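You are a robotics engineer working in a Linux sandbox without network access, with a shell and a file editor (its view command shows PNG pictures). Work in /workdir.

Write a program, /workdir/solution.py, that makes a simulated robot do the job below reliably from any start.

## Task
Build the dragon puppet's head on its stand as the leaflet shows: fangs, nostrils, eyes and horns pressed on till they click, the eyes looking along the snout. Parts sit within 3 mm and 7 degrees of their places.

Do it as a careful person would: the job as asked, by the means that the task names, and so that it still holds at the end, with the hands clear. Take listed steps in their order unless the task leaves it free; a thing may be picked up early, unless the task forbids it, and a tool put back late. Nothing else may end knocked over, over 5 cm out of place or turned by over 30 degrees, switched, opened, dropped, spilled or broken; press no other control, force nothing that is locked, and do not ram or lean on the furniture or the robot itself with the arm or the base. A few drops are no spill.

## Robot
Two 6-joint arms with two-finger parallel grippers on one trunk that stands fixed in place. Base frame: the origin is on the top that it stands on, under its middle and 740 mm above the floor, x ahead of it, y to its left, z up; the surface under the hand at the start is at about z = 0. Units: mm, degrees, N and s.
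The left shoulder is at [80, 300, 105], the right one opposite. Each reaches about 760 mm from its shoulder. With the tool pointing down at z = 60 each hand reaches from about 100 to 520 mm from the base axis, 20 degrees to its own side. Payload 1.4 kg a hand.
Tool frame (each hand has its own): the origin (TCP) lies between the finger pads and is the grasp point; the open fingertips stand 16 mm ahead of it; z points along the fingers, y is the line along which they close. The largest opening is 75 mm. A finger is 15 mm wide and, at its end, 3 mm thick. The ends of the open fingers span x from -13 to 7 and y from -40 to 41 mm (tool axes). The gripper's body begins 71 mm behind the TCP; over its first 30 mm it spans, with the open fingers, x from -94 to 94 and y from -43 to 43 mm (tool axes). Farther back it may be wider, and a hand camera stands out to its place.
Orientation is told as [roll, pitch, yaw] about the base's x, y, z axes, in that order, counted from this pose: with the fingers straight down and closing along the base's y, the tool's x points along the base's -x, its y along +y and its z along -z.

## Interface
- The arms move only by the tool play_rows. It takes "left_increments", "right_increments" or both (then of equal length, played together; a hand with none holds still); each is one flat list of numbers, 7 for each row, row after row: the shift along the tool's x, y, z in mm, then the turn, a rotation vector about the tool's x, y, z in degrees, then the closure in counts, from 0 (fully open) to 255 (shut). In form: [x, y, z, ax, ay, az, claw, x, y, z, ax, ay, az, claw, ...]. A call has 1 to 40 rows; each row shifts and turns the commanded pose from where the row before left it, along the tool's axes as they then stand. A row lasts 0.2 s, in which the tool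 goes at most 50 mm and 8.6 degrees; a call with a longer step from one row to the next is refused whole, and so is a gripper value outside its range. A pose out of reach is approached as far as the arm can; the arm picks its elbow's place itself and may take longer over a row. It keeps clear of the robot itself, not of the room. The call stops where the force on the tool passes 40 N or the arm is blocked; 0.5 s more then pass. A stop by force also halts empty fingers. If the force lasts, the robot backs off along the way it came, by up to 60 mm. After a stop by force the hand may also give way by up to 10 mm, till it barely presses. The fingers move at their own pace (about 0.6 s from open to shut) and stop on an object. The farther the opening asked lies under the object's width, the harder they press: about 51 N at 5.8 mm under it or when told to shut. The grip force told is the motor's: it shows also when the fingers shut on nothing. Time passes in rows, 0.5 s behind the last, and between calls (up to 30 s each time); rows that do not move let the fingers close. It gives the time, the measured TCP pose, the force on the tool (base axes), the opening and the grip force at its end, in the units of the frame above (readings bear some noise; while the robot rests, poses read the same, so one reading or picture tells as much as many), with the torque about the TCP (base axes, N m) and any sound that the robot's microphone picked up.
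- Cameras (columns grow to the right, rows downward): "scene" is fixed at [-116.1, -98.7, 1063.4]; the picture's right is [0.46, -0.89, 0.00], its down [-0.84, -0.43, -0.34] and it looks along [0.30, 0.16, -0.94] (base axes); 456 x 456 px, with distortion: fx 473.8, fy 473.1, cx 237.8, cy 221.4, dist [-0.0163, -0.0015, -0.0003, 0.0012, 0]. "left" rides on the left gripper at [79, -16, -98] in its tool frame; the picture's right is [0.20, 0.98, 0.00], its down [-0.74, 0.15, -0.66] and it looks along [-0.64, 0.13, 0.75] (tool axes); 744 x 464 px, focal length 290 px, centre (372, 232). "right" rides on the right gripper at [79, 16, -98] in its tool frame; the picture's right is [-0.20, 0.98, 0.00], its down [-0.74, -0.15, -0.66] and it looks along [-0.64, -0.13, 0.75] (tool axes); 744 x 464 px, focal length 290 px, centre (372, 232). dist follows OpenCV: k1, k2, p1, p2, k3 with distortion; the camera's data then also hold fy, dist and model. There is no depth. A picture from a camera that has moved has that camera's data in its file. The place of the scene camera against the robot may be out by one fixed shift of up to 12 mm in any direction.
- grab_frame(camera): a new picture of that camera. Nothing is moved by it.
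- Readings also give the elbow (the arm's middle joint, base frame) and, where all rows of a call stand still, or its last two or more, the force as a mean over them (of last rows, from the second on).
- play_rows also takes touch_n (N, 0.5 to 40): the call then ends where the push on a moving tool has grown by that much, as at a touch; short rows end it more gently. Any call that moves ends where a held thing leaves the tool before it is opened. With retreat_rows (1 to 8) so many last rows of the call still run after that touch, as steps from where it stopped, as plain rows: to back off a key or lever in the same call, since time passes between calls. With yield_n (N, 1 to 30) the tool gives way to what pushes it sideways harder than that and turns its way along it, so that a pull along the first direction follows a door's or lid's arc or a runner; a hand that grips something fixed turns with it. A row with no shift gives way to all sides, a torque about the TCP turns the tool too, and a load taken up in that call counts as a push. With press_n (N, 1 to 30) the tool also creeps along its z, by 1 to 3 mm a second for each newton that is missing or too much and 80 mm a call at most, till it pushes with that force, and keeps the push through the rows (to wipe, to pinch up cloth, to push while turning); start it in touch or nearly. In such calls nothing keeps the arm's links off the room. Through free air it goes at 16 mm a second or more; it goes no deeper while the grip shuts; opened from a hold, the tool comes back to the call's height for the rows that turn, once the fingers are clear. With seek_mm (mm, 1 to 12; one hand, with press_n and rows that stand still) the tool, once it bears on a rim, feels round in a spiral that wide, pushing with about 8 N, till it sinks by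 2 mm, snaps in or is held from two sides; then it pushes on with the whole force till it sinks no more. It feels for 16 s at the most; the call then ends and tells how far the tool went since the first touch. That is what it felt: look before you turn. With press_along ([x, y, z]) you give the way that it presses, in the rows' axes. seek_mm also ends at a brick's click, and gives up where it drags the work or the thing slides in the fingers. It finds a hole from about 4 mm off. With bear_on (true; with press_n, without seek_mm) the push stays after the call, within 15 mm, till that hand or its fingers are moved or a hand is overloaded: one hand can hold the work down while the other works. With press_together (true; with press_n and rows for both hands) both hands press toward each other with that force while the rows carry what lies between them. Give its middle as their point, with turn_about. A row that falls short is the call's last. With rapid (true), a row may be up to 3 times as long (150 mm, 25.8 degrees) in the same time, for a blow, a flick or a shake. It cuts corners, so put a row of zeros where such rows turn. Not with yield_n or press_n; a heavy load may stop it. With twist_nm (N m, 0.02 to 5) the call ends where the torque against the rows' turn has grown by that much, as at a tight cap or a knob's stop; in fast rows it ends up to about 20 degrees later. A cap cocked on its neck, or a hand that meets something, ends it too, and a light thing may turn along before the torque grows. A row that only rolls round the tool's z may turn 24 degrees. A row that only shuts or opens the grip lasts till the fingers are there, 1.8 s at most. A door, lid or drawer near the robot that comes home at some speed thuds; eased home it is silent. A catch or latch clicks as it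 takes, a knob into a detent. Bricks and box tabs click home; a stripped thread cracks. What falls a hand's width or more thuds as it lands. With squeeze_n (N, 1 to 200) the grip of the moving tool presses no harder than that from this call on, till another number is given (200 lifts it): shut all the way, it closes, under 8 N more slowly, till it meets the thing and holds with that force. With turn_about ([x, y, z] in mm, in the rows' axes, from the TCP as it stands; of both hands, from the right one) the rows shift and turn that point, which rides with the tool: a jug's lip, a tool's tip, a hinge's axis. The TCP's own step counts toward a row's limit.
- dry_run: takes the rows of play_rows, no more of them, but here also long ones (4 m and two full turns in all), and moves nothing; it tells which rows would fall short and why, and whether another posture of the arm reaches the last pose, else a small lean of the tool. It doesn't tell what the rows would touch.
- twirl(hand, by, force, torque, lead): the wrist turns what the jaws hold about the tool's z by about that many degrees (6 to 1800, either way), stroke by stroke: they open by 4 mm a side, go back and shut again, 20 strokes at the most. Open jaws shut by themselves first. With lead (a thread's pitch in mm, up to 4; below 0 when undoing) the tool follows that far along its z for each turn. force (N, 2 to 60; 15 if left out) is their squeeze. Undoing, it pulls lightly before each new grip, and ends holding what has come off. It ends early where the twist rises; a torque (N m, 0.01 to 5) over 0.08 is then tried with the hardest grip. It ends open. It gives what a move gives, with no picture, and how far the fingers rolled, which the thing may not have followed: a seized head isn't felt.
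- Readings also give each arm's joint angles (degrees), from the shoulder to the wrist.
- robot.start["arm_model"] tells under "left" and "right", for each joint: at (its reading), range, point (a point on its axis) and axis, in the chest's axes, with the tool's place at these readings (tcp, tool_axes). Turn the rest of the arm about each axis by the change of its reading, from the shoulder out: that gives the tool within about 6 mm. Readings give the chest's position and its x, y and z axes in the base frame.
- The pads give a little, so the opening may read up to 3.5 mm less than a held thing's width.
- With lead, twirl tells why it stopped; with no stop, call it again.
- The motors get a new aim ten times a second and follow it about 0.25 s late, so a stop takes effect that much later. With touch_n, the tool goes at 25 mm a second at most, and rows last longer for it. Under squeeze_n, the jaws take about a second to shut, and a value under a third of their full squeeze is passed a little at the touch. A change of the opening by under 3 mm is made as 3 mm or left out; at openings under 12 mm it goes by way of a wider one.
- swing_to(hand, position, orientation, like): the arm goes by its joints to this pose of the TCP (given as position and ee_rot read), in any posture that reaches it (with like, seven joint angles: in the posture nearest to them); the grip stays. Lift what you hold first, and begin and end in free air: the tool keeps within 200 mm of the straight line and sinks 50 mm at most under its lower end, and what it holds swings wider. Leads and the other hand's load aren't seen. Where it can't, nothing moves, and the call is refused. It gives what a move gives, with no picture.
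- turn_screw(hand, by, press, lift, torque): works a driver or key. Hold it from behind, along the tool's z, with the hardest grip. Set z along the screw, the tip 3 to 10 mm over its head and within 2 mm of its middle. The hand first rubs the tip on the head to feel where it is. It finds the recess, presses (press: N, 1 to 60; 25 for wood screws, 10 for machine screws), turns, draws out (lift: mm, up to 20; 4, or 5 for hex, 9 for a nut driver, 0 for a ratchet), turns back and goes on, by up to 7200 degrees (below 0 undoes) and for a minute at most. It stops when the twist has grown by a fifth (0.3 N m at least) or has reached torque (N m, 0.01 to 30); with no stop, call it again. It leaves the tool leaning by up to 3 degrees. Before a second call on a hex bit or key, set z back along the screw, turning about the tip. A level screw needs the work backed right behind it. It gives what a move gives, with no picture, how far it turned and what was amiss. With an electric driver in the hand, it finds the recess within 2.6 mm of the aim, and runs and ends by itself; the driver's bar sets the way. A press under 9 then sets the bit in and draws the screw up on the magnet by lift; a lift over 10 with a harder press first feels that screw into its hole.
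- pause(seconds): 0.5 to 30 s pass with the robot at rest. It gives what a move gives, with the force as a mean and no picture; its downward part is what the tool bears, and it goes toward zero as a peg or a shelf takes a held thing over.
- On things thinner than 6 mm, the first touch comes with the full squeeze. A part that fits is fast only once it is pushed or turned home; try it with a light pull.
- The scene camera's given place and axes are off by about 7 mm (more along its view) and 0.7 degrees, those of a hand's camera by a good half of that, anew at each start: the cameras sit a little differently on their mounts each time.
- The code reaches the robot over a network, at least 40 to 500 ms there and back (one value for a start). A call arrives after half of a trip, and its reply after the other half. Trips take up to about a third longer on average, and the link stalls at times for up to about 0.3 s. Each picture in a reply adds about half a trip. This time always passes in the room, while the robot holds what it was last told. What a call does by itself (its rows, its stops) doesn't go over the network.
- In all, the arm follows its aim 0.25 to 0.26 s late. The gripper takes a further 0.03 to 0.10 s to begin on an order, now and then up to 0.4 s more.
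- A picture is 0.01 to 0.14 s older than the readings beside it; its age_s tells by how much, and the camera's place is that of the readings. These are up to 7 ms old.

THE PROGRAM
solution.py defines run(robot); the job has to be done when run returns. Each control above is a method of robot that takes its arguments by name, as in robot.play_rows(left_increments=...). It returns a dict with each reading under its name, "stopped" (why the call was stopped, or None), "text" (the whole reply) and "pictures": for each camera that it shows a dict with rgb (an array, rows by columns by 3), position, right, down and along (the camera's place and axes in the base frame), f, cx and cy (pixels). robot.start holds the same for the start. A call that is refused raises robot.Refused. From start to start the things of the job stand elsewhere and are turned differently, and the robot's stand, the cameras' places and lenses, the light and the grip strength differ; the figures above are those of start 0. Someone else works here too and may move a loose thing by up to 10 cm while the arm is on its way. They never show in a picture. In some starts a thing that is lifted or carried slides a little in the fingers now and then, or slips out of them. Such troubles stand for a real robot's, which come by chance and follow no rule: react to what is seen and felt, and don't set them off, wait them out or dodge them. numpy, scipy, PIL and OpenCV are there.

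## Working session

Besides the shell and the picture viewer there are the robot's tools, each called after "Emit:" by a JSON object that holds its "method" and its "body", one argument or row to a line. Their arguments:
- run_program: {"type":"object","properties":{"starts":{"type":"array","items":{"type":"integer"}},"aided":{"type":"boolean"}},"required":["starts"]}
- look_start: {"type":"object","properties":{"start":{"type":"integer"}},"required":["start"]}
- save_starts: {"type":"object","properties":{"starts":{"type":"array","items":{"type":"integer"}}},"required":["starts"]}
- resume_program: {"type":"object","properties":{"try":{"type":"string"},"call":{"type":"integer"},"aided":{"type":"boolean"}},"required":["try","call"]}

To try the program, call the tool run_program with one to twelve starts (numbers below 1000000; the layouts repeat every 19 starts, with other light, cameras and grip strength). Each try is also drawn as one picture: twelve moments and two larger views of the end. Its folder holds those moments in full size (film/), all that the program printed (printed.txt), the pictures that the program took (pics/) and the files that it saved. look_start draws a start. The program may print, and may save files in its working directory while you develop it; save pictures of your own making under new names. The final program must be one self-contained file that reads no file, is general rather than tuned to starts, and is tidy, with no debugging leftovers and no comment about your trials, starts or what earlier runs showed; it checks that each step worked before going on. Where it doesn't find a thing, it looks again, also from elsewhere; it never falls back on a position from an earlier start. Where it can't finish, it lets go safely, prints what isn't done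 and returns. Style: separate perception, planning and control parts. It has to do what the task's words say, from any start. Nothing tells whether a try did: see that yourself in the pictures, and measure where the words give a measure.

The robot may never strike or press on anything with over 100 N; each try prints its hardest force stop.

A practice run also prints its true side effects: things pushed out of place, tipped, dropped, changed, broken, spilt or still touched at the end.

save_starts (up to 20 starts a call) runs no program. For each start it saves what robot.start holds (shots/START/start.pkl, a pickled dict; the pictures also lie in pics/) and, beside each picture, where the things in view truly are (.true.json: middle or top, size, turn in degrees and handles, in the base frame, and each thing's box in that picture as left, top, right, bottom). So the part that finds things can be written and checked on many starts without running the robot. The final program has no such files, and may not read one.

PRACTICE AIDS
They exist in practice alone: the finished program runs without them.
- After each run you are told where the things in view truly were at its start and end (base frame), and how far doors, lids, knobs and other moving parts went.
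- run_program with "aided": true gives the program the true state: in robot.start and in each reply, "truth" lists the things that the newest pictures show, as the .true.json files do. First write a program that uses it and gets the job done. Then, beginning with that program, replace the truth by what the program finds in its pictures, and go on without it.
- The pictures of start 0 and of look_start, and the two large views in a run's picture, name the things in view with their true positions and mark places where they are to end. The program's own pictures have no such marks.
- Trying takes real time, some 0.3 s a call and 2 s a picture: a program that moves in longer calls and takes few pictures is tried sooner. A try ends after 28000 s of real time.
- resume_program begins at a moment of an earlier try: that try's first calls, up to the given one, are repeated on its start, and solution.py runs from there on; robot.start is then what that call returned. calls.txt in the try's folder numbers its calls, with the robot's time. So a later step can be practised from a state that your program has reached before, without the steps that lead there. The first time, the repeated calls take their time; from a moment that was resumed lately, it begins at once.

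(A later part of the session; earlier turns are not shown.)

```bash
cd /workdir && cat src/c_kit.py
```

```text
# Paints: a line of tints (redness, blueness) from end to end, its width, the darkest and the brightest.
PAINTS = {
    "black": ((0.02, -0.02), (0.25, -0.33), 0.13, 4, 90),
    "blue": ((-0.22, 0.29), (-0.08, 0.17), 0.10, 12, 160),
    "brass": ((0.25, -0.68), (0.32, -1.50), 0.13, 12, 255),
    "green": ((-0.24, -0.35), (-0.55, -0.80), 0.16, 12, 255),
    "iris": ((0.26, -0.70), (0.35, -1.80), 0.15, 25, 255),
    "lime": ((-0.06, -0.50), (-0.05, -1.30), 0.13, 20, 255),
    "olive": ((-0.03, -0.48), (-0.05, -1.10), 0.12, 20, 255),
    "orange": ((0.56, -0.70), (0.72, -1.20), 0.15, 20, 255),
    "peg": ((0.18, -0.30), (0.32, -0.55), 0.17, 30, 255),
    "pink": ((0.45, 0.00), (0.70, -0.03), 0.11, 30, 255),
    "purple": ((0.34, 0.15), (0.46, 0.66), 0.16, 15, 255),
    "red": ((0.80, -0.06), (1.40, -0.07), 0.18, 15, 255),
    "scarlet": ((0.80, -0.42), (1.30, -0.22), 0.22, 15, 255),
    "shaded": ((0.19, -0.30), (0.32, -0.56), 0.09, 30, 150),
    "slate": ((-0.01, 0.04), (0.12, -0.15), 0.08, 15, 130),
    "steel": ((0.00, 0.00), (0.12, -0.15), 0.09, 40, 255),
    "white": ((-0.02, 0.02), (0.13, -0.19), 0.08, 55, 255),
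    "wood": ((0.16, -0.29), (0.31, -0.54), 0.09, 25, 255),
    "yellow": ((0.17, -0.68), (0.30, -1.30), 0.13, 20, 255),
}

MAT_TOP, MAT_HALF = 9.0, np.array([146.7, 426.6])
TABLE_BEYOND = (-300.0, 420.0, -645.0, 590.0)
POST_TOP, JAW_FLOOR, JAW_TOP, SNOUT_TOP, SKULL_TOP = 55.3, 18.3, 38.2, 39.0, 57.1
FANG_PEGS = [(x, y) for y in (-16.5, 16.5) for x in (55.6, 95.6)]
TONGUE_PEGS = [(27.7, 0.0), (82.7, 0.0)]
NOSTRIL_PEGS = [(105.6, -12.5), (105.6, 12.5)]
EYE_PEGS = [(-0.3, -15.0), (-0.3, 15.0)]
HORN_PEGS = [(-39.3, -17.0), (-39.3, 17.0)]
EYE_MIDDLE, GAZE = 14.6 * Z, turn(-15 * Y) @ X


def pegs(places, floor, height):
    profile = [(2.4, floor), (2.4, floor + height - 0.8), (1.8, floor + height)]
    return [Hull(lathe(profile, x, y, 16), "peg") for x, y in places]


def hole(outline, z, paint):
    return Mark(level(outline[::-1], z), Z, paint)


def bore(paint):
    return facing_mark(circle(2.7, count=16)[::-1], [0, 0, 0], -Z, paint)


def mirrored(half):
    return half + [(-x, z) for x, z in half[-2::-1]]


def plate(half, paint, cores):
    """An upright 4 mm plate, from one half of its outline and the convex pieces that fill it."""
    x, z = np.array(mirrored(half), float).T
    faces = [Mark(np.c_[-s * x, np.full(len(x), 2.0 * s), z], s * Y, paint, closed=False) for s in (1, -1)]
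    return Shape([Hull([(x, y, z) for x, z in mirrored(core) for y in (-2, 2)]) for core in cores], faces)


def stand_shape():
    posts = [Hull(lathe([(13.9, 14.2), (13.9, POST_TOP)], x), "wood") for x in (-60, 60)]
    pins = [Hull(lathe([(3.9, POST_TOP), (3.9, 64), (3.1, 65)], x), "steel") for x in (-60, 60)]
    return Shape([Hull(slab(-99.9, 99.9, 44.9, 0, 14.2, 15.2, 15.2, 2.2, 2.2), "slate")] + posts + pins)


def jaw_shape():
    hulls = [Hull(slab(-120, 119.9, 26.0, 0, JAW_FLOOR, 8.5, 18.2, 3.9, 3.3), "olive"),
             Hull(slab(-120, 7.6, 25.9, 15.8, JAW_TOP, 5.9, 5.9, 0.3, 0.8), "green")]
    mouth = level(np.roll(rounded(0, 111.7, 22.5, 1, 14.1), -14, 0), JAW_FLOOR)[6:-6]
    marks = [Mark(mouth, Z, "pink", closed=False), hole(rectangle(-111.8, -78.4, -15.3, 15.3), JAW_TOP, "green")]
    marks += [facing_mark(circle(3.2, count=16)[::-1], [-95.2, s * 25.9, 28.2], s * Y, "green") for s in (1, -1)]
    return Shape(hulls + pegs(FANG_PEGS, JAW_FLOOR, 5.6) + pegs(TONGUE_PEGS, JAW_FLOOR, 7.6), marks)


def skull_shape():
    hulls = [Hull(slab(-124.2, 18.4, 28.0, 17.6, SKULL_TOP, 8.5, 8.5, 3.2, 4.4), "green"),
             Hull(slab(0, 123.8, 25.2, 17.2, SNOUT_TOP, 4, 19.1, 2.8, 2.2), "green"),
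             Hull([(x, y, z) for x, z in ((14, 39), (28, 39), (16, 56)) for y in (-19, 19)]),
             Hull(block(-116.3, -83.7, -14.9, 14.9, 0, 18), "wood")]
    hulls += pegs(NOSTRIL_PEGS, SNOUT_TOP, 7.0) + pegs(EYE_PEGS + HORN_PEGS, SKULL_TOP, 6.8)
    slots = [rectangle(-113.5, -109.1, -18.2, 18.2)] + [rectangle(-84.8, -63.8, y - 2.2, y + 2.2) for y in (-18, 18)]
    marks = [hole(rectangle(31.3, 88.3, -2.1, 2.1), SNOUT_TOP, "green")] + [hole(s, SKULL_TOP, "green") for s in slots]
    return Shape(hulls, marks)


def eye_shape():
    ball = [(11.9 * math.sin(a), 14.6 - 11.9 * math.cos(a)) for a in np.radians(np.linspace(45, 175, 12))]
    marks = [bore("white"), facing_mark(circle(7.0), EYE_MIDDLE + 9.6 * GAZE, GAZE, "iris"),
             facing_mark(circle(4.1)[::-1], EYE_MIDDLE + 11.7 * GAZE, GAZE, "iris")]
    return Shape([Hull(lathe(ball), "white"), Hull(lathe([(9.5, 0), (9.5, 7)]), "white")], marks)


def frill_shape():
    spikes = [((46.3, 58.2)[k % 2] * math.cos(k * math.pi / 14), 13.2 + (46.3, 58.2)[k % 2] * math.sin(k * math.pi / 14))
              for k in range(1, 8)]
    return plate([(17.9, 0), (17.9, 11.8)] + spikes, "scarlet",
                 [[(17, 0), (17, 20), (0, 21)], [(17, 13), (54, 26), (43, 48), (24, 63), (0, 68)]])


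def finger_shape(s):
    tip = np.vstack([block(-4.9, 6.6, -0.2 * s, 2.6 * s, 13.7, 13.7), block(-33.4, 6.7, 0.6 * s, 8.2 * s, -18, -18)])
    middle = np.vstack([block(-36, 8.5, -0.5 * s, 10 * s, -16, -16), block(-60, 8.5, -0.5 * s, 20 * s, -41, -41)])
    root = np.vstack([block(-60, 8.5, 0, 20 * s, -41, -41), block(-94, 8.5, -2 * s, 28 * s, -52, -71)])
    return Shape([Hull(tip, "black"), Hull(middle), Hull(root)])


EAR_OUTLINE = [(10, 0), (10, 9), (13.9, 23.9), (9, 37.7), (0, 47.7)]
SHAPES = {
    "table": Shape([Hull(block(-400, 1000, -1200, 1200, -100, 0))]),
    "mat": Shape([Hull(block(-MAT_HALF[0] - 3, MAT_HALF[0] + 3, -MAT_HALF[1] - 3, MAT_HALF[1] + 3, -9, -0.1))],
                 [Mark(level(rectangle(-MAT_HALF[0], MAT_HALF[0], -MAT_HALF[1], MAT_HALF[1]), 0.0), Z, "blue")]),
    "stand": stand_shape(),
    "rack": Shape([Hull(block(-99.8, 99.8, -42.2, 42.2, 0, 11.9), "wood")]),
    "leaflet": Shape([Hull(block(0, 3, -210, 210, 2, 299) @ turn(30 * Y).T, "white")]),
    "jaw": jaw_shape(),
    "skull": skull_shape(),
    "tongue": Shape([Hull(slab(-61.7, 61.7, 7.9, 0, 9.1, 2, 7.4, 0.6, 0.6), "red")],
                    [hole(circle(2.7, x, count=16), 9.1, "red") for x in (-48.3, 6.7)]),
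    "fang": Shape([Hull(lathe([(6, 0), (6, 9), (4.4, 13.1), (1.2, 17.9)]), "white")], [bore("white")]),
    "pin": Shape([Hull(lathe([(7.9, 46.8), (7.9, 61.7), (7.1, 62.5)]), "yellow"),
                  Hull(lathe([(1.5, 0), (2.5, 1.5), (2.5, 46.8)]), "brass")]),
    "crest": plate([(28, 0), (28, 21.7), (18.7, 32.7), (9.3, 21.7), (0, 37.6)], "orange",
                   [[(27.5, 0), (27.5, 21), (0, 21.5)], [(5, 20), (0, 36)]]),
    "nostril": Shape([Hull(lathe([(7.5, 0), (7.9, 3.8), (7.9, 8.8), (5.9, 12)]), "lime")],
                     [hole(circle(3.7), 12.0, "lime"), bore("lime")]),
    "eye": eye_shape(),
    "ear": plate(EAR_OUTLINE, "purple", [[(0.95 * x, 0.98 * z) for x, z in EAR_OUTLINE]]),
    "horn": Shape([Hull(lathe([(8, 0), (8, 15.6), (5.9, 30.5), (1.5, 51.8)]), "yellow")], [bore("yellow")]),
    "frill": frill_shape(),
}

FINGERS = {s: finger_shape(s) for s in (1, -1)}
PALM = Shape([Hull(block(-94, 7, -44, 44, -88, -68)), Hull(lathe([(30, -150), (30, -88)], -TCP_OFFSET, count=12)),
              Hull(block(-93, -70, -20, 20, -112, -88))])
CAMERA_BOX = {side: Shape([Hull(block(72, 101, y - 14, y + 14, -124, -95)), Hull(block(-15, 75, -17, 17, -126, -112))])
              for side, y in (("left", -16), ("right", 16))}
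LINKS = [Shape([Hull(lathe([(radius, -radius), (radius, length + radius)], count=10))])
         for radius, length in ((50, UPPER_ARM), (42, FOREARM), (48, WRIST))]
MAST = Shape([Hull(lathe([(52, 0), (52, 1000)], count=12))])
PEDESTAL = Shape([Hull(lathe([(56, 0), (56, 150)], count=12)), Hull(block(-40, 40, -105, 105, 0, 6))])
FINGERTIP, FULL_OPENING = 15.4, 75.0


def leaning(*angles):
    """Own directions that point up when a thing is tipped about its y axis by these angles."""
    return [turn(angle * Y) @ Z for angle in angles]


def rolled(*angles):
    return [turn(angle * X) @ Z for angle in angles]


# How a kind is looked for: the paints of its bulk, its own directions that may point up, the heights
# over the ground at which it may lie, and heights at which its paint then shows.
Looks = collections.namedtuple("Looks", "paints ups lifts levels")
LOOKS = {
    "stand": Looks(("slate",), [Z], [0], [10]),
    "rack": Looks(("wood",), [Z], [0], [8]),
    "skull": Looks(("green",), rolled(*range(0, 360, 18)) + leaning(-5), [0, 8], [20, 35]),
    "jaw": Looks(("green", "olive", "pink"), rolled(0, 20, -20, 90, -90, 180), [0, 7], [10, 25]),
    "tongue": Looks(("red",), rolled(0, 90), [0], [5, 12]),
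    "frill": Looks(("scarlet",), rolled(0, 90), [0, -9], [2, 20]),
    "crest": Looks(("orange",), rolled(0, 90), [0, -9], [2, 8]),
    "ear": Looks(("purple",), rolled(0, 90), [0, -9], [2, 14]),
    "pin": Looks(("yellow", "brass"), leaning(83, 90, 180), [0, 6], [8, 14]),
    "horn": Looks(("yellow",), leaning(0, 90, 98), [0], [7, 14]),
    "eye": Looks(("white", "iris"), leaning(0, 70, 100, 135, 180), [0], [13]),
    "nostril": Looks(("lime",), leaning(0, 90, 180), [0], [6]),
    "fang": Looks(("white",), leaning(0, 90, 112), [0], [6]),
}
PLATES = ("crest", "ear", "frill")
SPUN = ("fang", "pin", "nostril", "horn")
TURNED = SPUN + ("eye",)
LOOK_ALIKES = (("skull",), ("jaw",), ("tongue",), ("frill",), ("crest",), ("ear",), ("pin", "horn"), ("nostril",),
               ("eye", "fang"))

# Where a part belongs: on which base, at which pose on it, how deep it goes in, and whether it has to click.
Seat = collections.namedtuple("Seat", "kind base pose depth clicks")
SEATS = [
    Seat("jaw", "stand", pose(None, [-7.6, 0, POST_TOP]), 9.7, False),
    Seat("tongue", "jaw", pose(None, [76.0, 0, JAW_FLOOR]), 7.6, False),
    *(Seat("fang", "jaw", pose(None, [x, y, JAW_FLOOR]), 5.6, True) for x, y in FANG_PEGS),
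    Seat("skull", "jaw", pose(None, [5.0, 0, 21.0]), 17.2, False),
    Seat("pin", "jaw", pose(turn(-90 * X), [-95.2, -20.9, 28.2]), 46.8, False),
    Seat("crest", "skull", pose(None, [59.8, 0, SNOUT_TOP - 9]), 9.0, False),
    *(Seat("nostril", "skull", pose(None, [x, y, SNOUT_TOP]), 7.0, True) for x, y in NOSTRIL_PEGS),
    *(Seat("eye", "skull", pose(None, [x, y, SKULL_TOP]), 6.8, True) for x, y in EYE_PEGS),
    *(Seat("ear", "skull", pose(None, [-74.3, y, SKULL_TOP - 9]), 9.0, False) for y in (-18, 18)),
    *(Seat("horn", "skull", pose(None, [x, y, SKULL_TOP]), 6.8, True) for x, y in HORN_PEGS),
    Seat("frill", "skull", pose(turn(90 * Z), [-111.3, 0, SKULL_TOP - 9]), 9.0, False),
]
COUNTS = collections.Counter(seat.kind for seat in SEATS)


def patch(x, y, z):
    """Points 2 mm apart or less over the given spans (or single values)."""
    spans = [np.linspace(*span, int(abs(span[1] - span[0]) / 2) + 2) if np.ndim(span) else [span] for span in (x, y, z)]
    return np.array(list(itertools.product(*spans)))


# Where a part may be gripped: along which of its axes the fingers close, its width
# there, the points midway between the pads, how many of them make a firm grip, and what speaks against the place.
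Zone = collections.namedtuple("Zone", "across width points enough drawback")
ZONES = {
    "jaw": [Zone(Y, 52.0, patch((-45, 5), 0, (4, 36)), 110, 0), Zone(Y, 52.0, patch((-110, 0), 0, (4, 36)), 110, 1),
            Zone(Z, 38.2, patch((-70, 3), (-21, 21), 19.1), 90, 0.5)],
    "skull": [Zone(Y, 56.0, patch((-75, -15), 0, (22, 52)), 110, 0), Zone(Y, 56.0, patch((-115, 10), 0, (22, 52)), 110, 1),
              Zone(Z, 39.7, patch((-80, -5), (-23, 23), 37.2), 90, 0.5), Zone(Z, 21.8, patch((35, 95), (-22, 22), 28.1), 90, 1)],
    "tongue": [Zone(Y, 15.8, patch((-32, -8), 0, (1, 8)), 22, 0), Zone(Y, 15.8, patch((-58, 50), 0, (1, 8)), 22, 1.5),
               Zone(Z, 9.1, patch((-55, 50), (-7, 7), 4.55), 30, 1)],
    "fang": [Zone(Y, 12.0, patch(0, 0, (0.5, 9)), 4, 0)],
    "pin": [Zone(Y, 15.8, patch(0, 0, (47.5, 61.5)), 5, 0), Zone(Y, 5.0, patch(0, 0, (8, 44)), 6, 1)],
    "nostril": [Zone(Y, 15.8, patch(0, 0, (2.5, 8.8)), 4, 0)],
    "eye": [Zone(Y, 23.8, patch(0, 0, (10.6, 18.6)), 6, 0)],
    "horn": [Zone(Y, 16.0, patch(0, 0, (1, 15.6)), 5.5, 0)],
    "crest": [Zone(Y, 4.0, np.vstack([patch((-14, 14), 0, (11, 21)), patch((-3, 3), 0, (23, 31))]), 45, 0),
              Zone(X, 56.0, patch(0, (-1, 1), (1, 21)), 12, 1)],
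    "ear": [Zone(Y, 4.0, patch((-8, 8), 0, (16, 38)), 50, 0), Zone(X, 27.8, patch(0, (-1, 1), (20, 28)), 12, 1)],
    "frill": [Zone(Y, 4.0, patch((-14, 14), 0, (25, 57)), 70, 0), Zone(Y, 4.0, patch((-36, 36), 0, (15, 42)), 70, 1),
              Zone(X, 35.8, patch(0, (-1, 1), (1, 9)), 10, 1)],
}


# The height in a part that comes level with the face of its seat.
SHOULDERS = {"tongue": 0, "fang": 0, "pin": 46.8, "nostril": 0, "eye": 0, "horn": 0, "crest": 9, "ear": 9, "frill": 9}

# The directions that point up when a kind is put down, each with how far askew (degrees) it still falls into place.
RESTS = {"jaw": [(Z, 0)], "skull": [(*leaning(-4.6), 0)], "tongue": [(Z, 0)], "pin": [(*leaning(84), 20)],
         "fang": [(Z, 26), (Z, 26), (X, 14)], "nostril": [(Z, 30), (Z, 30), (X, 16)],
         "eye": [(Z, 20), (Z, 20), (*leaning(80), 20)], "horn": [(Z, 16), (Z, 16), (*leaning(98), 20)],
         "crest": [(Y, 0)], "ear": [(Y, 0)], "frill": [(Y, 0)]}


def sameness(kind):
    """The half turns that leave a kind as it was."""
    if kind == "tongue":
        return [np.eye(4), turned_about(np.eye(4), turn(180 * X), SHAPES[kind].centre)]
    return [np.eye(4), pose(turn(180 * Z))] if kind in PLATES + ("stand", "rack") else [np.eye(4)]
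```

```bash
cd /workdir && cat src/d_fitting.py
```

```text
# ======================================================================
# Perception: fitting outlines to the edges in pictures
# ======================================================================

class Unknown:
    """Numbers to be estimated, with what is believed of them beforehand."""

    def __init__(self, spread, expected=0.0):
        spread = np.asarray(spread, float)
        self.weight = np.diag(spread ** -2.0)
        self.expected = expected + np.zeros(len(spread))
        self.value = self.expected.copy()
        self.covariance = np.diag(spread ** 2.0)

    def hold(self, loosening):
        """Takes the estimate as the belief from now on, less sure by the given spread."""
        self.expected = self.value.copy()
        self.weight = np.linalg.inv(self.covariance + np.diag(np.square(loosening)))


def twists(axes, points):
    """Motion (turn, shift of the origin) for one degree about each axis through its point."""
    return np.radians(np.vstack([axes.T, np.cross(points, axes).T]))


def slides(axes):
    return np.vstack([np.zeros((3, len(axes))), axes.T])


class Frame:
    """A pose that may ride on a parent, and may be off by an unknown turn about a pivot and a shift."""

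    def __init__(self, nominal, error=None, pivot=(0, 0, 0), parent=None):
        self.nominal, self.error, self.parent = nominal, error, parent
        self.pivot = apply(nominal, pivot)

    def local(self):
        if self.error is None:
            return self.nominal
        return shifted(turned_about(self.nominal, turn(self.error.value[:3]), self.pivot), self.error.value[3:])

    def pose(self):
        return self.local() if self.parent is None else self.parent.pose() @ self.local()

    def rates(self):
        """For each unknown, how the frame moves with it."""
        out = [] if self.parent is None else self.parent.rates()
        if self.error is not None:
            above = np.eye(4) if self.parent is None else self.parent.pose()
            axes = above[:3, :3].T
            pivot = apply(above, self.pivot + self.error.value[3:])
            out = out + [(self.error, np.hstack([twists(axes, pivot), slides(axes)]))]
        return out


class ArmErrors:
    """How an arm and its camera truly lie against their readings."""

    def __init__(self, side, mount):
        self.side, self.mount = side, mount
        self.offsets = Unknown([1.5, 1.5, 1.5, 4.0, 3.0, 6.0])
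        self.footing = Unknown([1.0, 1.0, 0.01, 15.0, 15.0, 10.0])
        self.sag = Unknown([0.001, 0.02, 0.02, 0.08, 0.08, 0.001], [0, 0.04, 0.03, 0.25, 0.25, 0])
        self.slack = Unknown([0.05, 0.03, 0.001, 0.07, 0.07, 0.05], [0.11, 0.02, 0, 0.21, 0.2, 0.02])
        self.flange = Unknown([0.7, 0.7, 0.7])
        self.seating = Unknown([0.4, 0.4, 0.4, 3.0, 3.0, 3.0])
        self.ground = Frame(np.eye(4), self.footing, arm_base(side))
        self.unknowns = [self.offsets, self.footing, self.sag, self.slack, self.flange, self.seating]

    def loading(self, joints, headings=0.0):
        """Each joint's load, and to which side of its backlash (-1 to 1) the load or its last move has put it."""
        load = weight_torques(self.side, joints)
        return load, np.tanh(load / 0.25 - headings * np.array([3.0, 1.0, 0.0, 0.2, 0.2, 2.0]))

    def bend(self, load, lean):
        return self.offsets.value + self.sag.value * load + self.slack.value * lean

    def chain(self, true_joints):
        ground = self.ground.pose()
        tool, points, axes = forward(self.side, true_joints)
        return ground @ tool @ pose(None, self.flange.value), apply(ground, points), axes @ ground[:3, :3].T

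    def chain_at(self, joints):
        """Tool poses and joint places for readings of the joints."""
        return self.chain(joints + self.bend(*self.loading(joints)))

    def joints_for(self, tools, headings=0.0):
        """The readings at which the tool truly has these poses."""
        true_joints = backward(self.side, inverse(self.ground.pose()) @ tools @ pose(None, -self.flange.value))
        return true_joints - self.bend(*self.loading(true_joints - self.offsets.value - self.sag.value * weight_torques(self.side, true_joints), headings))


class ToolFrame:
    """The true pose of a tool at one reading of its joints."""

    def __init__(self, errors, joints, headings, play=0.0, spread=0.08):
        self.errors, self.joints, self.headings = errors, joints, headings
        self.load, self.lean = errors.loading(joints, headings)
        self.play = Unknown([spread] * 6, play)
        self.cache = None, None

    def chain(self):
        joints = self.joints + self.errors.bend(self.load, self.lean) + self.play.value
        key = np.r_[joints, self.errors.footing.value, self.errors.flange.value].tobytes()
        if self.cache[0] != key:
            self.cache = key, self.errors.chain(joints)
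        return self.cache[1]

    def pose(self):
        return self.chain()[0]

    def readings_for(self, tools):
        """The readings that take the tool from here through some nearby poses."""
        rough = self.errors.joints_for(tools, self.headings) - self.play.value
        headings, out = self.headings, []
        for before, after in zip([self.joints, *rough], rough):
            headings = np.clip(headings + (after - before) / 0.12, -1, 1)
            out.append(headings)
        return self.errors.joints_for(tools, np.array(out)) - self.play.value

    def rates(self):
        tool, points, axes = self.chain()
        e, joint = self.errors, twists(axes, points)
        return e.ground.rates() + [(e.offsets, joint), (e.sag, joint * self.load), (e.slack, joint * self.lean),
                                   (e.flange, slides(tool[:3, :3].T)), (self.play, joint)]


class Body:
    """A shape at a place."""

    def __init__(self, kind, shape, frame):
        self.kind, self.shape, self.frame = kind, shape, frame

    def pose(self):
        return self.frame.pose()

    def centre(self):
        return apply(self.pose(), self.shape.centre)


def tint(colour):
    """Redness and blueness against green, and brightness, all as logarithms."""
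    log = np.log(colour + 4.0)
    return np.stack([log[..., 0] - log[..., 1], log[..., 2] - log[..., 1], np.log(colour.mean(-1) + 4.0)], -1)


def likeness(tints, paint):
    """How much (0 to 1) tints look like a paint."""
    (red, blue), end, width, darkest, brightest = PAINTS[paint]
    a, b, light = tints[..., 0] - red, tints[..., 1] - blue, tints[..., 2]
    da, db = end[0] - red, end[1] - blue
    share = np.clip((a * da + b * db) / (da * da + db * db), 0, 1)
    beyond = np.maximum(0, np.maximum(math.log(darkest) - light, light - math.log(brightest + 4)))
    distance = ((a - share * da) ** 2 + (b - share * db) ** 2) / width ** 2 + (beyond / 0.3) ** 2
    return 1 / (1 + distance * distance * distance)


class View:
    """A picture with its camera's frame and the bodies that were there when it was taken."""

    def __init__(self, image, focal, middle, frame, bodies=(), tool=None):
        self.image, self.focal, self.middle = image, focal, np.asarray(middle, float)
        self.frame, self.bodies, self.tool = frame, list(bodies), tool
        self.size = np.array(image.shape[1::-1])

    def eye(self):
        return self.frame.pose()[:3, 3]

    def project(self, points, camera=None):
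        """Pixels and depths of points."""
        camera = self.frame.pose() if camera is None else camera
        local = (np.asarray(points, float) - camera[:3, 3]) @ camera[:3, :3]
        return self.focal * local[..., :2] / np.maximum(local[..., 2:], 1.0) + self.middle, local[..., 2]

    def rays(self, pixels):
        flat = (np.asarray(pixels, float) - self.middle) / self.focal
        return unit(np.concatenate([flat, np.ones_like(flat[..., :1])], -1) @ self.frame.pose()[:3, :3].T)

    def on_level(self, pixels, height):
        """Where the rays through pixels meet a height."""
        rays, eye = self.rays(pixels), self.eye()
        return eye + rays * ((height - eye[2]) / np.minimum(rays[..., 2:], -1e-3))

    def frames(self, pixels, depth, border=4):
        return (depth > 15) & (pixels >= border).all(-1) & (pixels < self.size - 1 - border).all(-1)

    def colours(self, pixels):
        shape = pixels.shape[:-1]
        if not pixels.size:
            return np.zeros(shape + (3,), np.float32)
        maps = pixels.reshape(-1, shape[-1], 2).astype(np.float32)
        return cv2.remap(self.image, maps, None, cv2.INTER_LINEAR, borderMode=cv2.BORDER_REPLICATE).reshape(shape + (3,))


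def hidden(eye, points, placed, skip=None, owners=None):
    """Which points cannot be seen from eye; placed lists (shape, pose). A point's own hull is passed over."""
    out = np.zeros(len(points), bool)
    lengths = norm(points - eye)
    rays = (points - eye) / lengths[:, None]

    def near(centre, radius):
        along = np.clip(rays @ (centre - eye), 0, lengths)
        return norm(eye + rays * along[:, None] - centre) < radius

    for index, (shape, frame) in enumerate(placed):
        close = near(apply(frame, shape.centre), shape.radius) & ~out
        if not close.any():
            continue
        back = inverse(frame)
        local, local_eye = apply(back, points), apply(back, eye)
        for number, hull in enumerate(shape.hulls):
            test = close & ~out
            if len(shape.hulls) > 1:
                test &= near(apply(frame, hull.centre), hull.radius)
            if index == skip:
                test &= owners != number
            if test.any():
                out[test] = hull.blocks(local_eye, local[test])
    return out


class Outline:
    """Points on the visible outline of a body in a view, and the picture's edges next to them."""

    def __init__(self, view, body, placed, spacing=3.0, most=260):
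        self.view, self.body = view, body
        camera, frame = view.frame.pose(), body.pose()
        eye = apply(inverse(frame), camera[:3, 3])
        features = body.shape.hulls + body.shape.marks
        pieces = [feature.outline(eye) + (number,) for number, feature in enumerate(features) if feature.paint]
        start, end, inside = (np.vstack([piece[k] for piece in pieces]) for k in range(3))
        owner = np.concatenate([np.full(len(piece[0]), piece[3]) for piece in pieces])
        sight = (start + end) / 2 - eye
        lengths = view.focal * norm(np.cross(end - start, sight)) / np.maximum((sight * sight).sum(1), 100.0)
        lengths = np.where(lengths > 120, np.sqrt(120 * lengths), lengths)
        total = np.cumsum(lengths)
        step = max(spacing, total[-1] / most) if len(total) else spacing
        along = np.arange(step / 2, total[-1] if len(total) else 0, step)
        edge = np.searchsorted(total, along)
        share = 1 - (total[edge] - along) / lengths[edge]
        start, end, inside, owner = start[edge], end[edge], inside[edge], owner[edge]
        local = start + (end - start) * share[:, None]
        outward = unit(np.cross(end - start, local - eye))
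        outward *= np.where(((local - inside) * outward).sum(1) < 0, -1, 1)[:, None]
        points, outward = apply(frame, local), outward @ frame[:3, :3].T
        pixels, depth = view.project(points, camera)
        keep = np.nonzero(view.frames(pixels, depth))[0]
        self.framed = len(keep)
        if len(keep):
            sight = camera[:3, 3] - points[keep]
            lifted = points[keep] + 1.2 * unit(sight)
            aside = outward[keep] * (1.6 * depth[keep] / view.focal)[:, None]
            own = next((k for k, (shape, other) in enumerate(placed)
                        if shape is body.shape and np.array_equal(other, frame)), None)
            on_mark = (owner[keep] >= len(body.shape.hulls))[:, None]
            covered = hidden(camera[:3, 3], np.vstack([lifted + aside * ~on_mark, lifted - aside * ~on_mark]),
                             placed, own, np.tile(owner[keep], 2))
            keep = keep[~covered.reshape(2, -1).any(0)]
        self.start, self.end, self.share = start[keep], end[keep], share[keep]
        self.local, self.owner, self.pixels = local[keep], owner[keep], pixels[keep]
        self.normals = unit((outward[keep] @ camera[:3, :3])[:, :2])
        self.paints = np.array([feature.paint or "" for feature in features])[self.owner]
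        self.offsets, self.trust = np.zeros(len(keep)), np.zeros(len(keep))

    def search(self, width):
        """Finds, across the outline, the likeliest edge that has the body's paint on its inner side."""
        if not len(self.local):
            return self
        grain = 0.5 if width < 7 else 1.0
        steps = np.arange(-math.ceil(width) - 3, math.ceil(width) + 3.01, grain)
        lines = self.pixels[:, None] + self.normals[:, None] * steps[:, None]
        along = (self.normals @ [[0, 1], [-1, 0]])[:, None] * 0.8
        colour = sum(self.view.colours(lines + k * along) for k in (-1, 0, 1)) / 3
        one, two = int(1 / grain), int(2 / grain)
        change = np.zeros_like(colour)
        change[:, one:-one] = colour[:, 2 * one:] - colour[:, :-2 * one]
        grey = change.mean(-1, keepdims=True)
        strength = np.sqrt(0.7 * grey[..., 0] ** 2 + ((change - grey) ** 2).sum(-1))
        tints, like = tint(colour), np.zeros(strength.shape)
        for paint in set(self.paints):
            like[self.paints == paint] = likeness(tints[self.paints == paint], paint)
        # In the shade, white takes on the tint of the table.
        like[self.paints == "white"] += 0.5 * likeness(tints[self.paints == "white"], "shaded")
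        core = slice(two, -two)
        inner = np.minimum(np.maximum(like[:, :-2 * two], like[:, two - one:-two - one] * 0.5), 1)
        outer = np.minimum(like[:, 2 * two:], 1)
        contrast = strength[:, core] / (colour[:, core].mean(-1) + 40)
        peak = ((strength[:, core] >= strength[:, two - 1:-two - 1])
                & (strength[:, core] > strength[:, two + 1:len(steps) - two + 1]))
        quality = peak * inner * (1 - 0.6 * outer) * contrast ** 2 / (contrast ** 2 + 0.1 ** 2)
        best = (quality * np.exp(-0.5 * (steps[core] / (0.7 * width)) ** 2)).argmax(1)
        rows = np.arange(len(best))
        low, mid, high = (strength[rows, best + two + k * one] for k in (-1, 0, 1))
        self.offsets = steps[best + two] + np.clip(0.5 * (low - high) / np.minimum(low - 2 * mid + high, -1e-6), -0.6, 0.6)
        self.trust = np.where(quality[rows, best] > 0.12, quality[rows, best], 0)
        self.targets = self.pixels + self.normals * self.offsets[:, None]
        return self

    def misfit(self):
        """How far the outline lies beyond the edges (pixels), and how that grows as the body moves."""
        camera = self.view.frame.pose()
        points = apply(self.body.pose(), self.local)
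        pixels, depth = self.view.project(points, camera)
        flat = (pixels - self.view.middle) / self.view.focal
        pull = np.c_[self.normals, -(self.normals * flat).sum(1)] * (self.view.focal / np.maximum(depth, 1))[:, None]
        pull = pull @ camera[:3, :3].T
        return ((pixels - self.targets) * self.normals).sum(1), np.c_[np.cross(points, pull), pull]

    def agreeing(self, within=1.2):
        return (self.trust > 0) & (np.abs(self.offsets) < within)


def outlines(view, bodies, width, **options):
    """The searched outlines of those bodies that show in the view."""
    placed = [(body.shape, body.pose()) for body in view.bodies]
    camera, out = view.frame.pose(), []
    for body in bodies:
        if body not in view.bodies:
            continue
        local = apply(inverse(camera), body.centre())
        if (np.abs(local[:2]) - 1.6 * body.shape.radius < local[2] * view.size / view.focal * 0.55).all():
            outline = Outline(view, body, placed, **options)
            if len(outline.local):
                out.append(outline.search(width))
    return out


class Equations:
    """Normal equations of a least-squares step in some unknowns."""

    def __init__(self, unknowns):
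        self.unknowns = list({id(unknown): unknown for unknown in unknowns}.values())
        ends = np.cumsum([0] + [len(unknown.value) for unknown in self.unknowns])
        self.slots = {id(u): slice(a, b) for u, a, b in zip(self.unknowns, ends, ends[1:])}
        self.matrix, self.gradient = np.zeros((ends[-1], ends[-1])), np.zeros(ends[-1])
        for unknown in self.unknowns:
            slot = self.slots[id(unknown)]
            self.matrix[slot, slot] = unknown.weight
            self.gradient[slot] = unknown.weight @ (unknown.value - unknown.expected)

    def motion(self, frame):
        out = np.zeros((6, len(self.gradient)))
        for unknown, rate in frame.rates():
            if id(unknown) in self.slots:
                out[:, self.slots[id(unknown)]] += rate
        return out

    def add(self, misfit, rows, weights, motion):
        used = np.nonzero(np.abs(motion).max(0) > 1e-9)[0]
        motion, weighted = motion[:, used], rows.T * weights
        self.matrix[np.ix_(used, used)] += motion.T @ (weighted @ rows) @ motion
        self.gradient[used] += motion.T @ (weighted @ misfit)

    def solve(self):
        covariance = np.linalg.inv(self.matrix)
        step = -covariance @ self.gradient
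        for unknown in self.unknowns:
            slot = self.slots[id(unknown)]
            unknown.value = unknown.value + step[slot]
            unknown.covariance = covariance[slot, slot]


def edge_weights(outline, misfit, scale):
    """Weights of an outline's edges. Their errors are alike, so many count for less than their number."""
    weights = outline.trust / (1 + (misfit / scale) ** 2) ** 2
    return weights / (0.35 ** 2 + 0.1 * scale ** 2) / (1 + weights.sum() / 60)


def adjust(views, bodies, unknowns, widths=(6, 4, 2.5, 2), **options):
    """Moves the unknowns till the outlines of the bodies lie on the edges of the views."""
    found = []
    for width in widths:
        found = [outline for view in views for outline in outlines(view, bodies, width, **options)]
        for scale in (width, 0.6 * width, 0.4 * width):
            equations = Equations(unknowns)
            cameras = {id(view): equations.motion(view.frame) for view in views}
            for outline in found:
                misfit, rows = outline.misfit()
                motion = equations.motion(outline.body.frame) - cameras[id(outline.view)]
                equations.add(misfit, rows, edge_weights(outline, misfit, scale), motion)
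            equations.solve()
    for outline in found:
        outline.offsets = -outline.misfit()[0]
    return found


def agreement(found):
    """The share of the outlines that lies on edges of the right paint."""
    return sum((o.trust * o.agreeing()).sum() for o in found) / (2 + sum(len(o.trust) for o in found))
```

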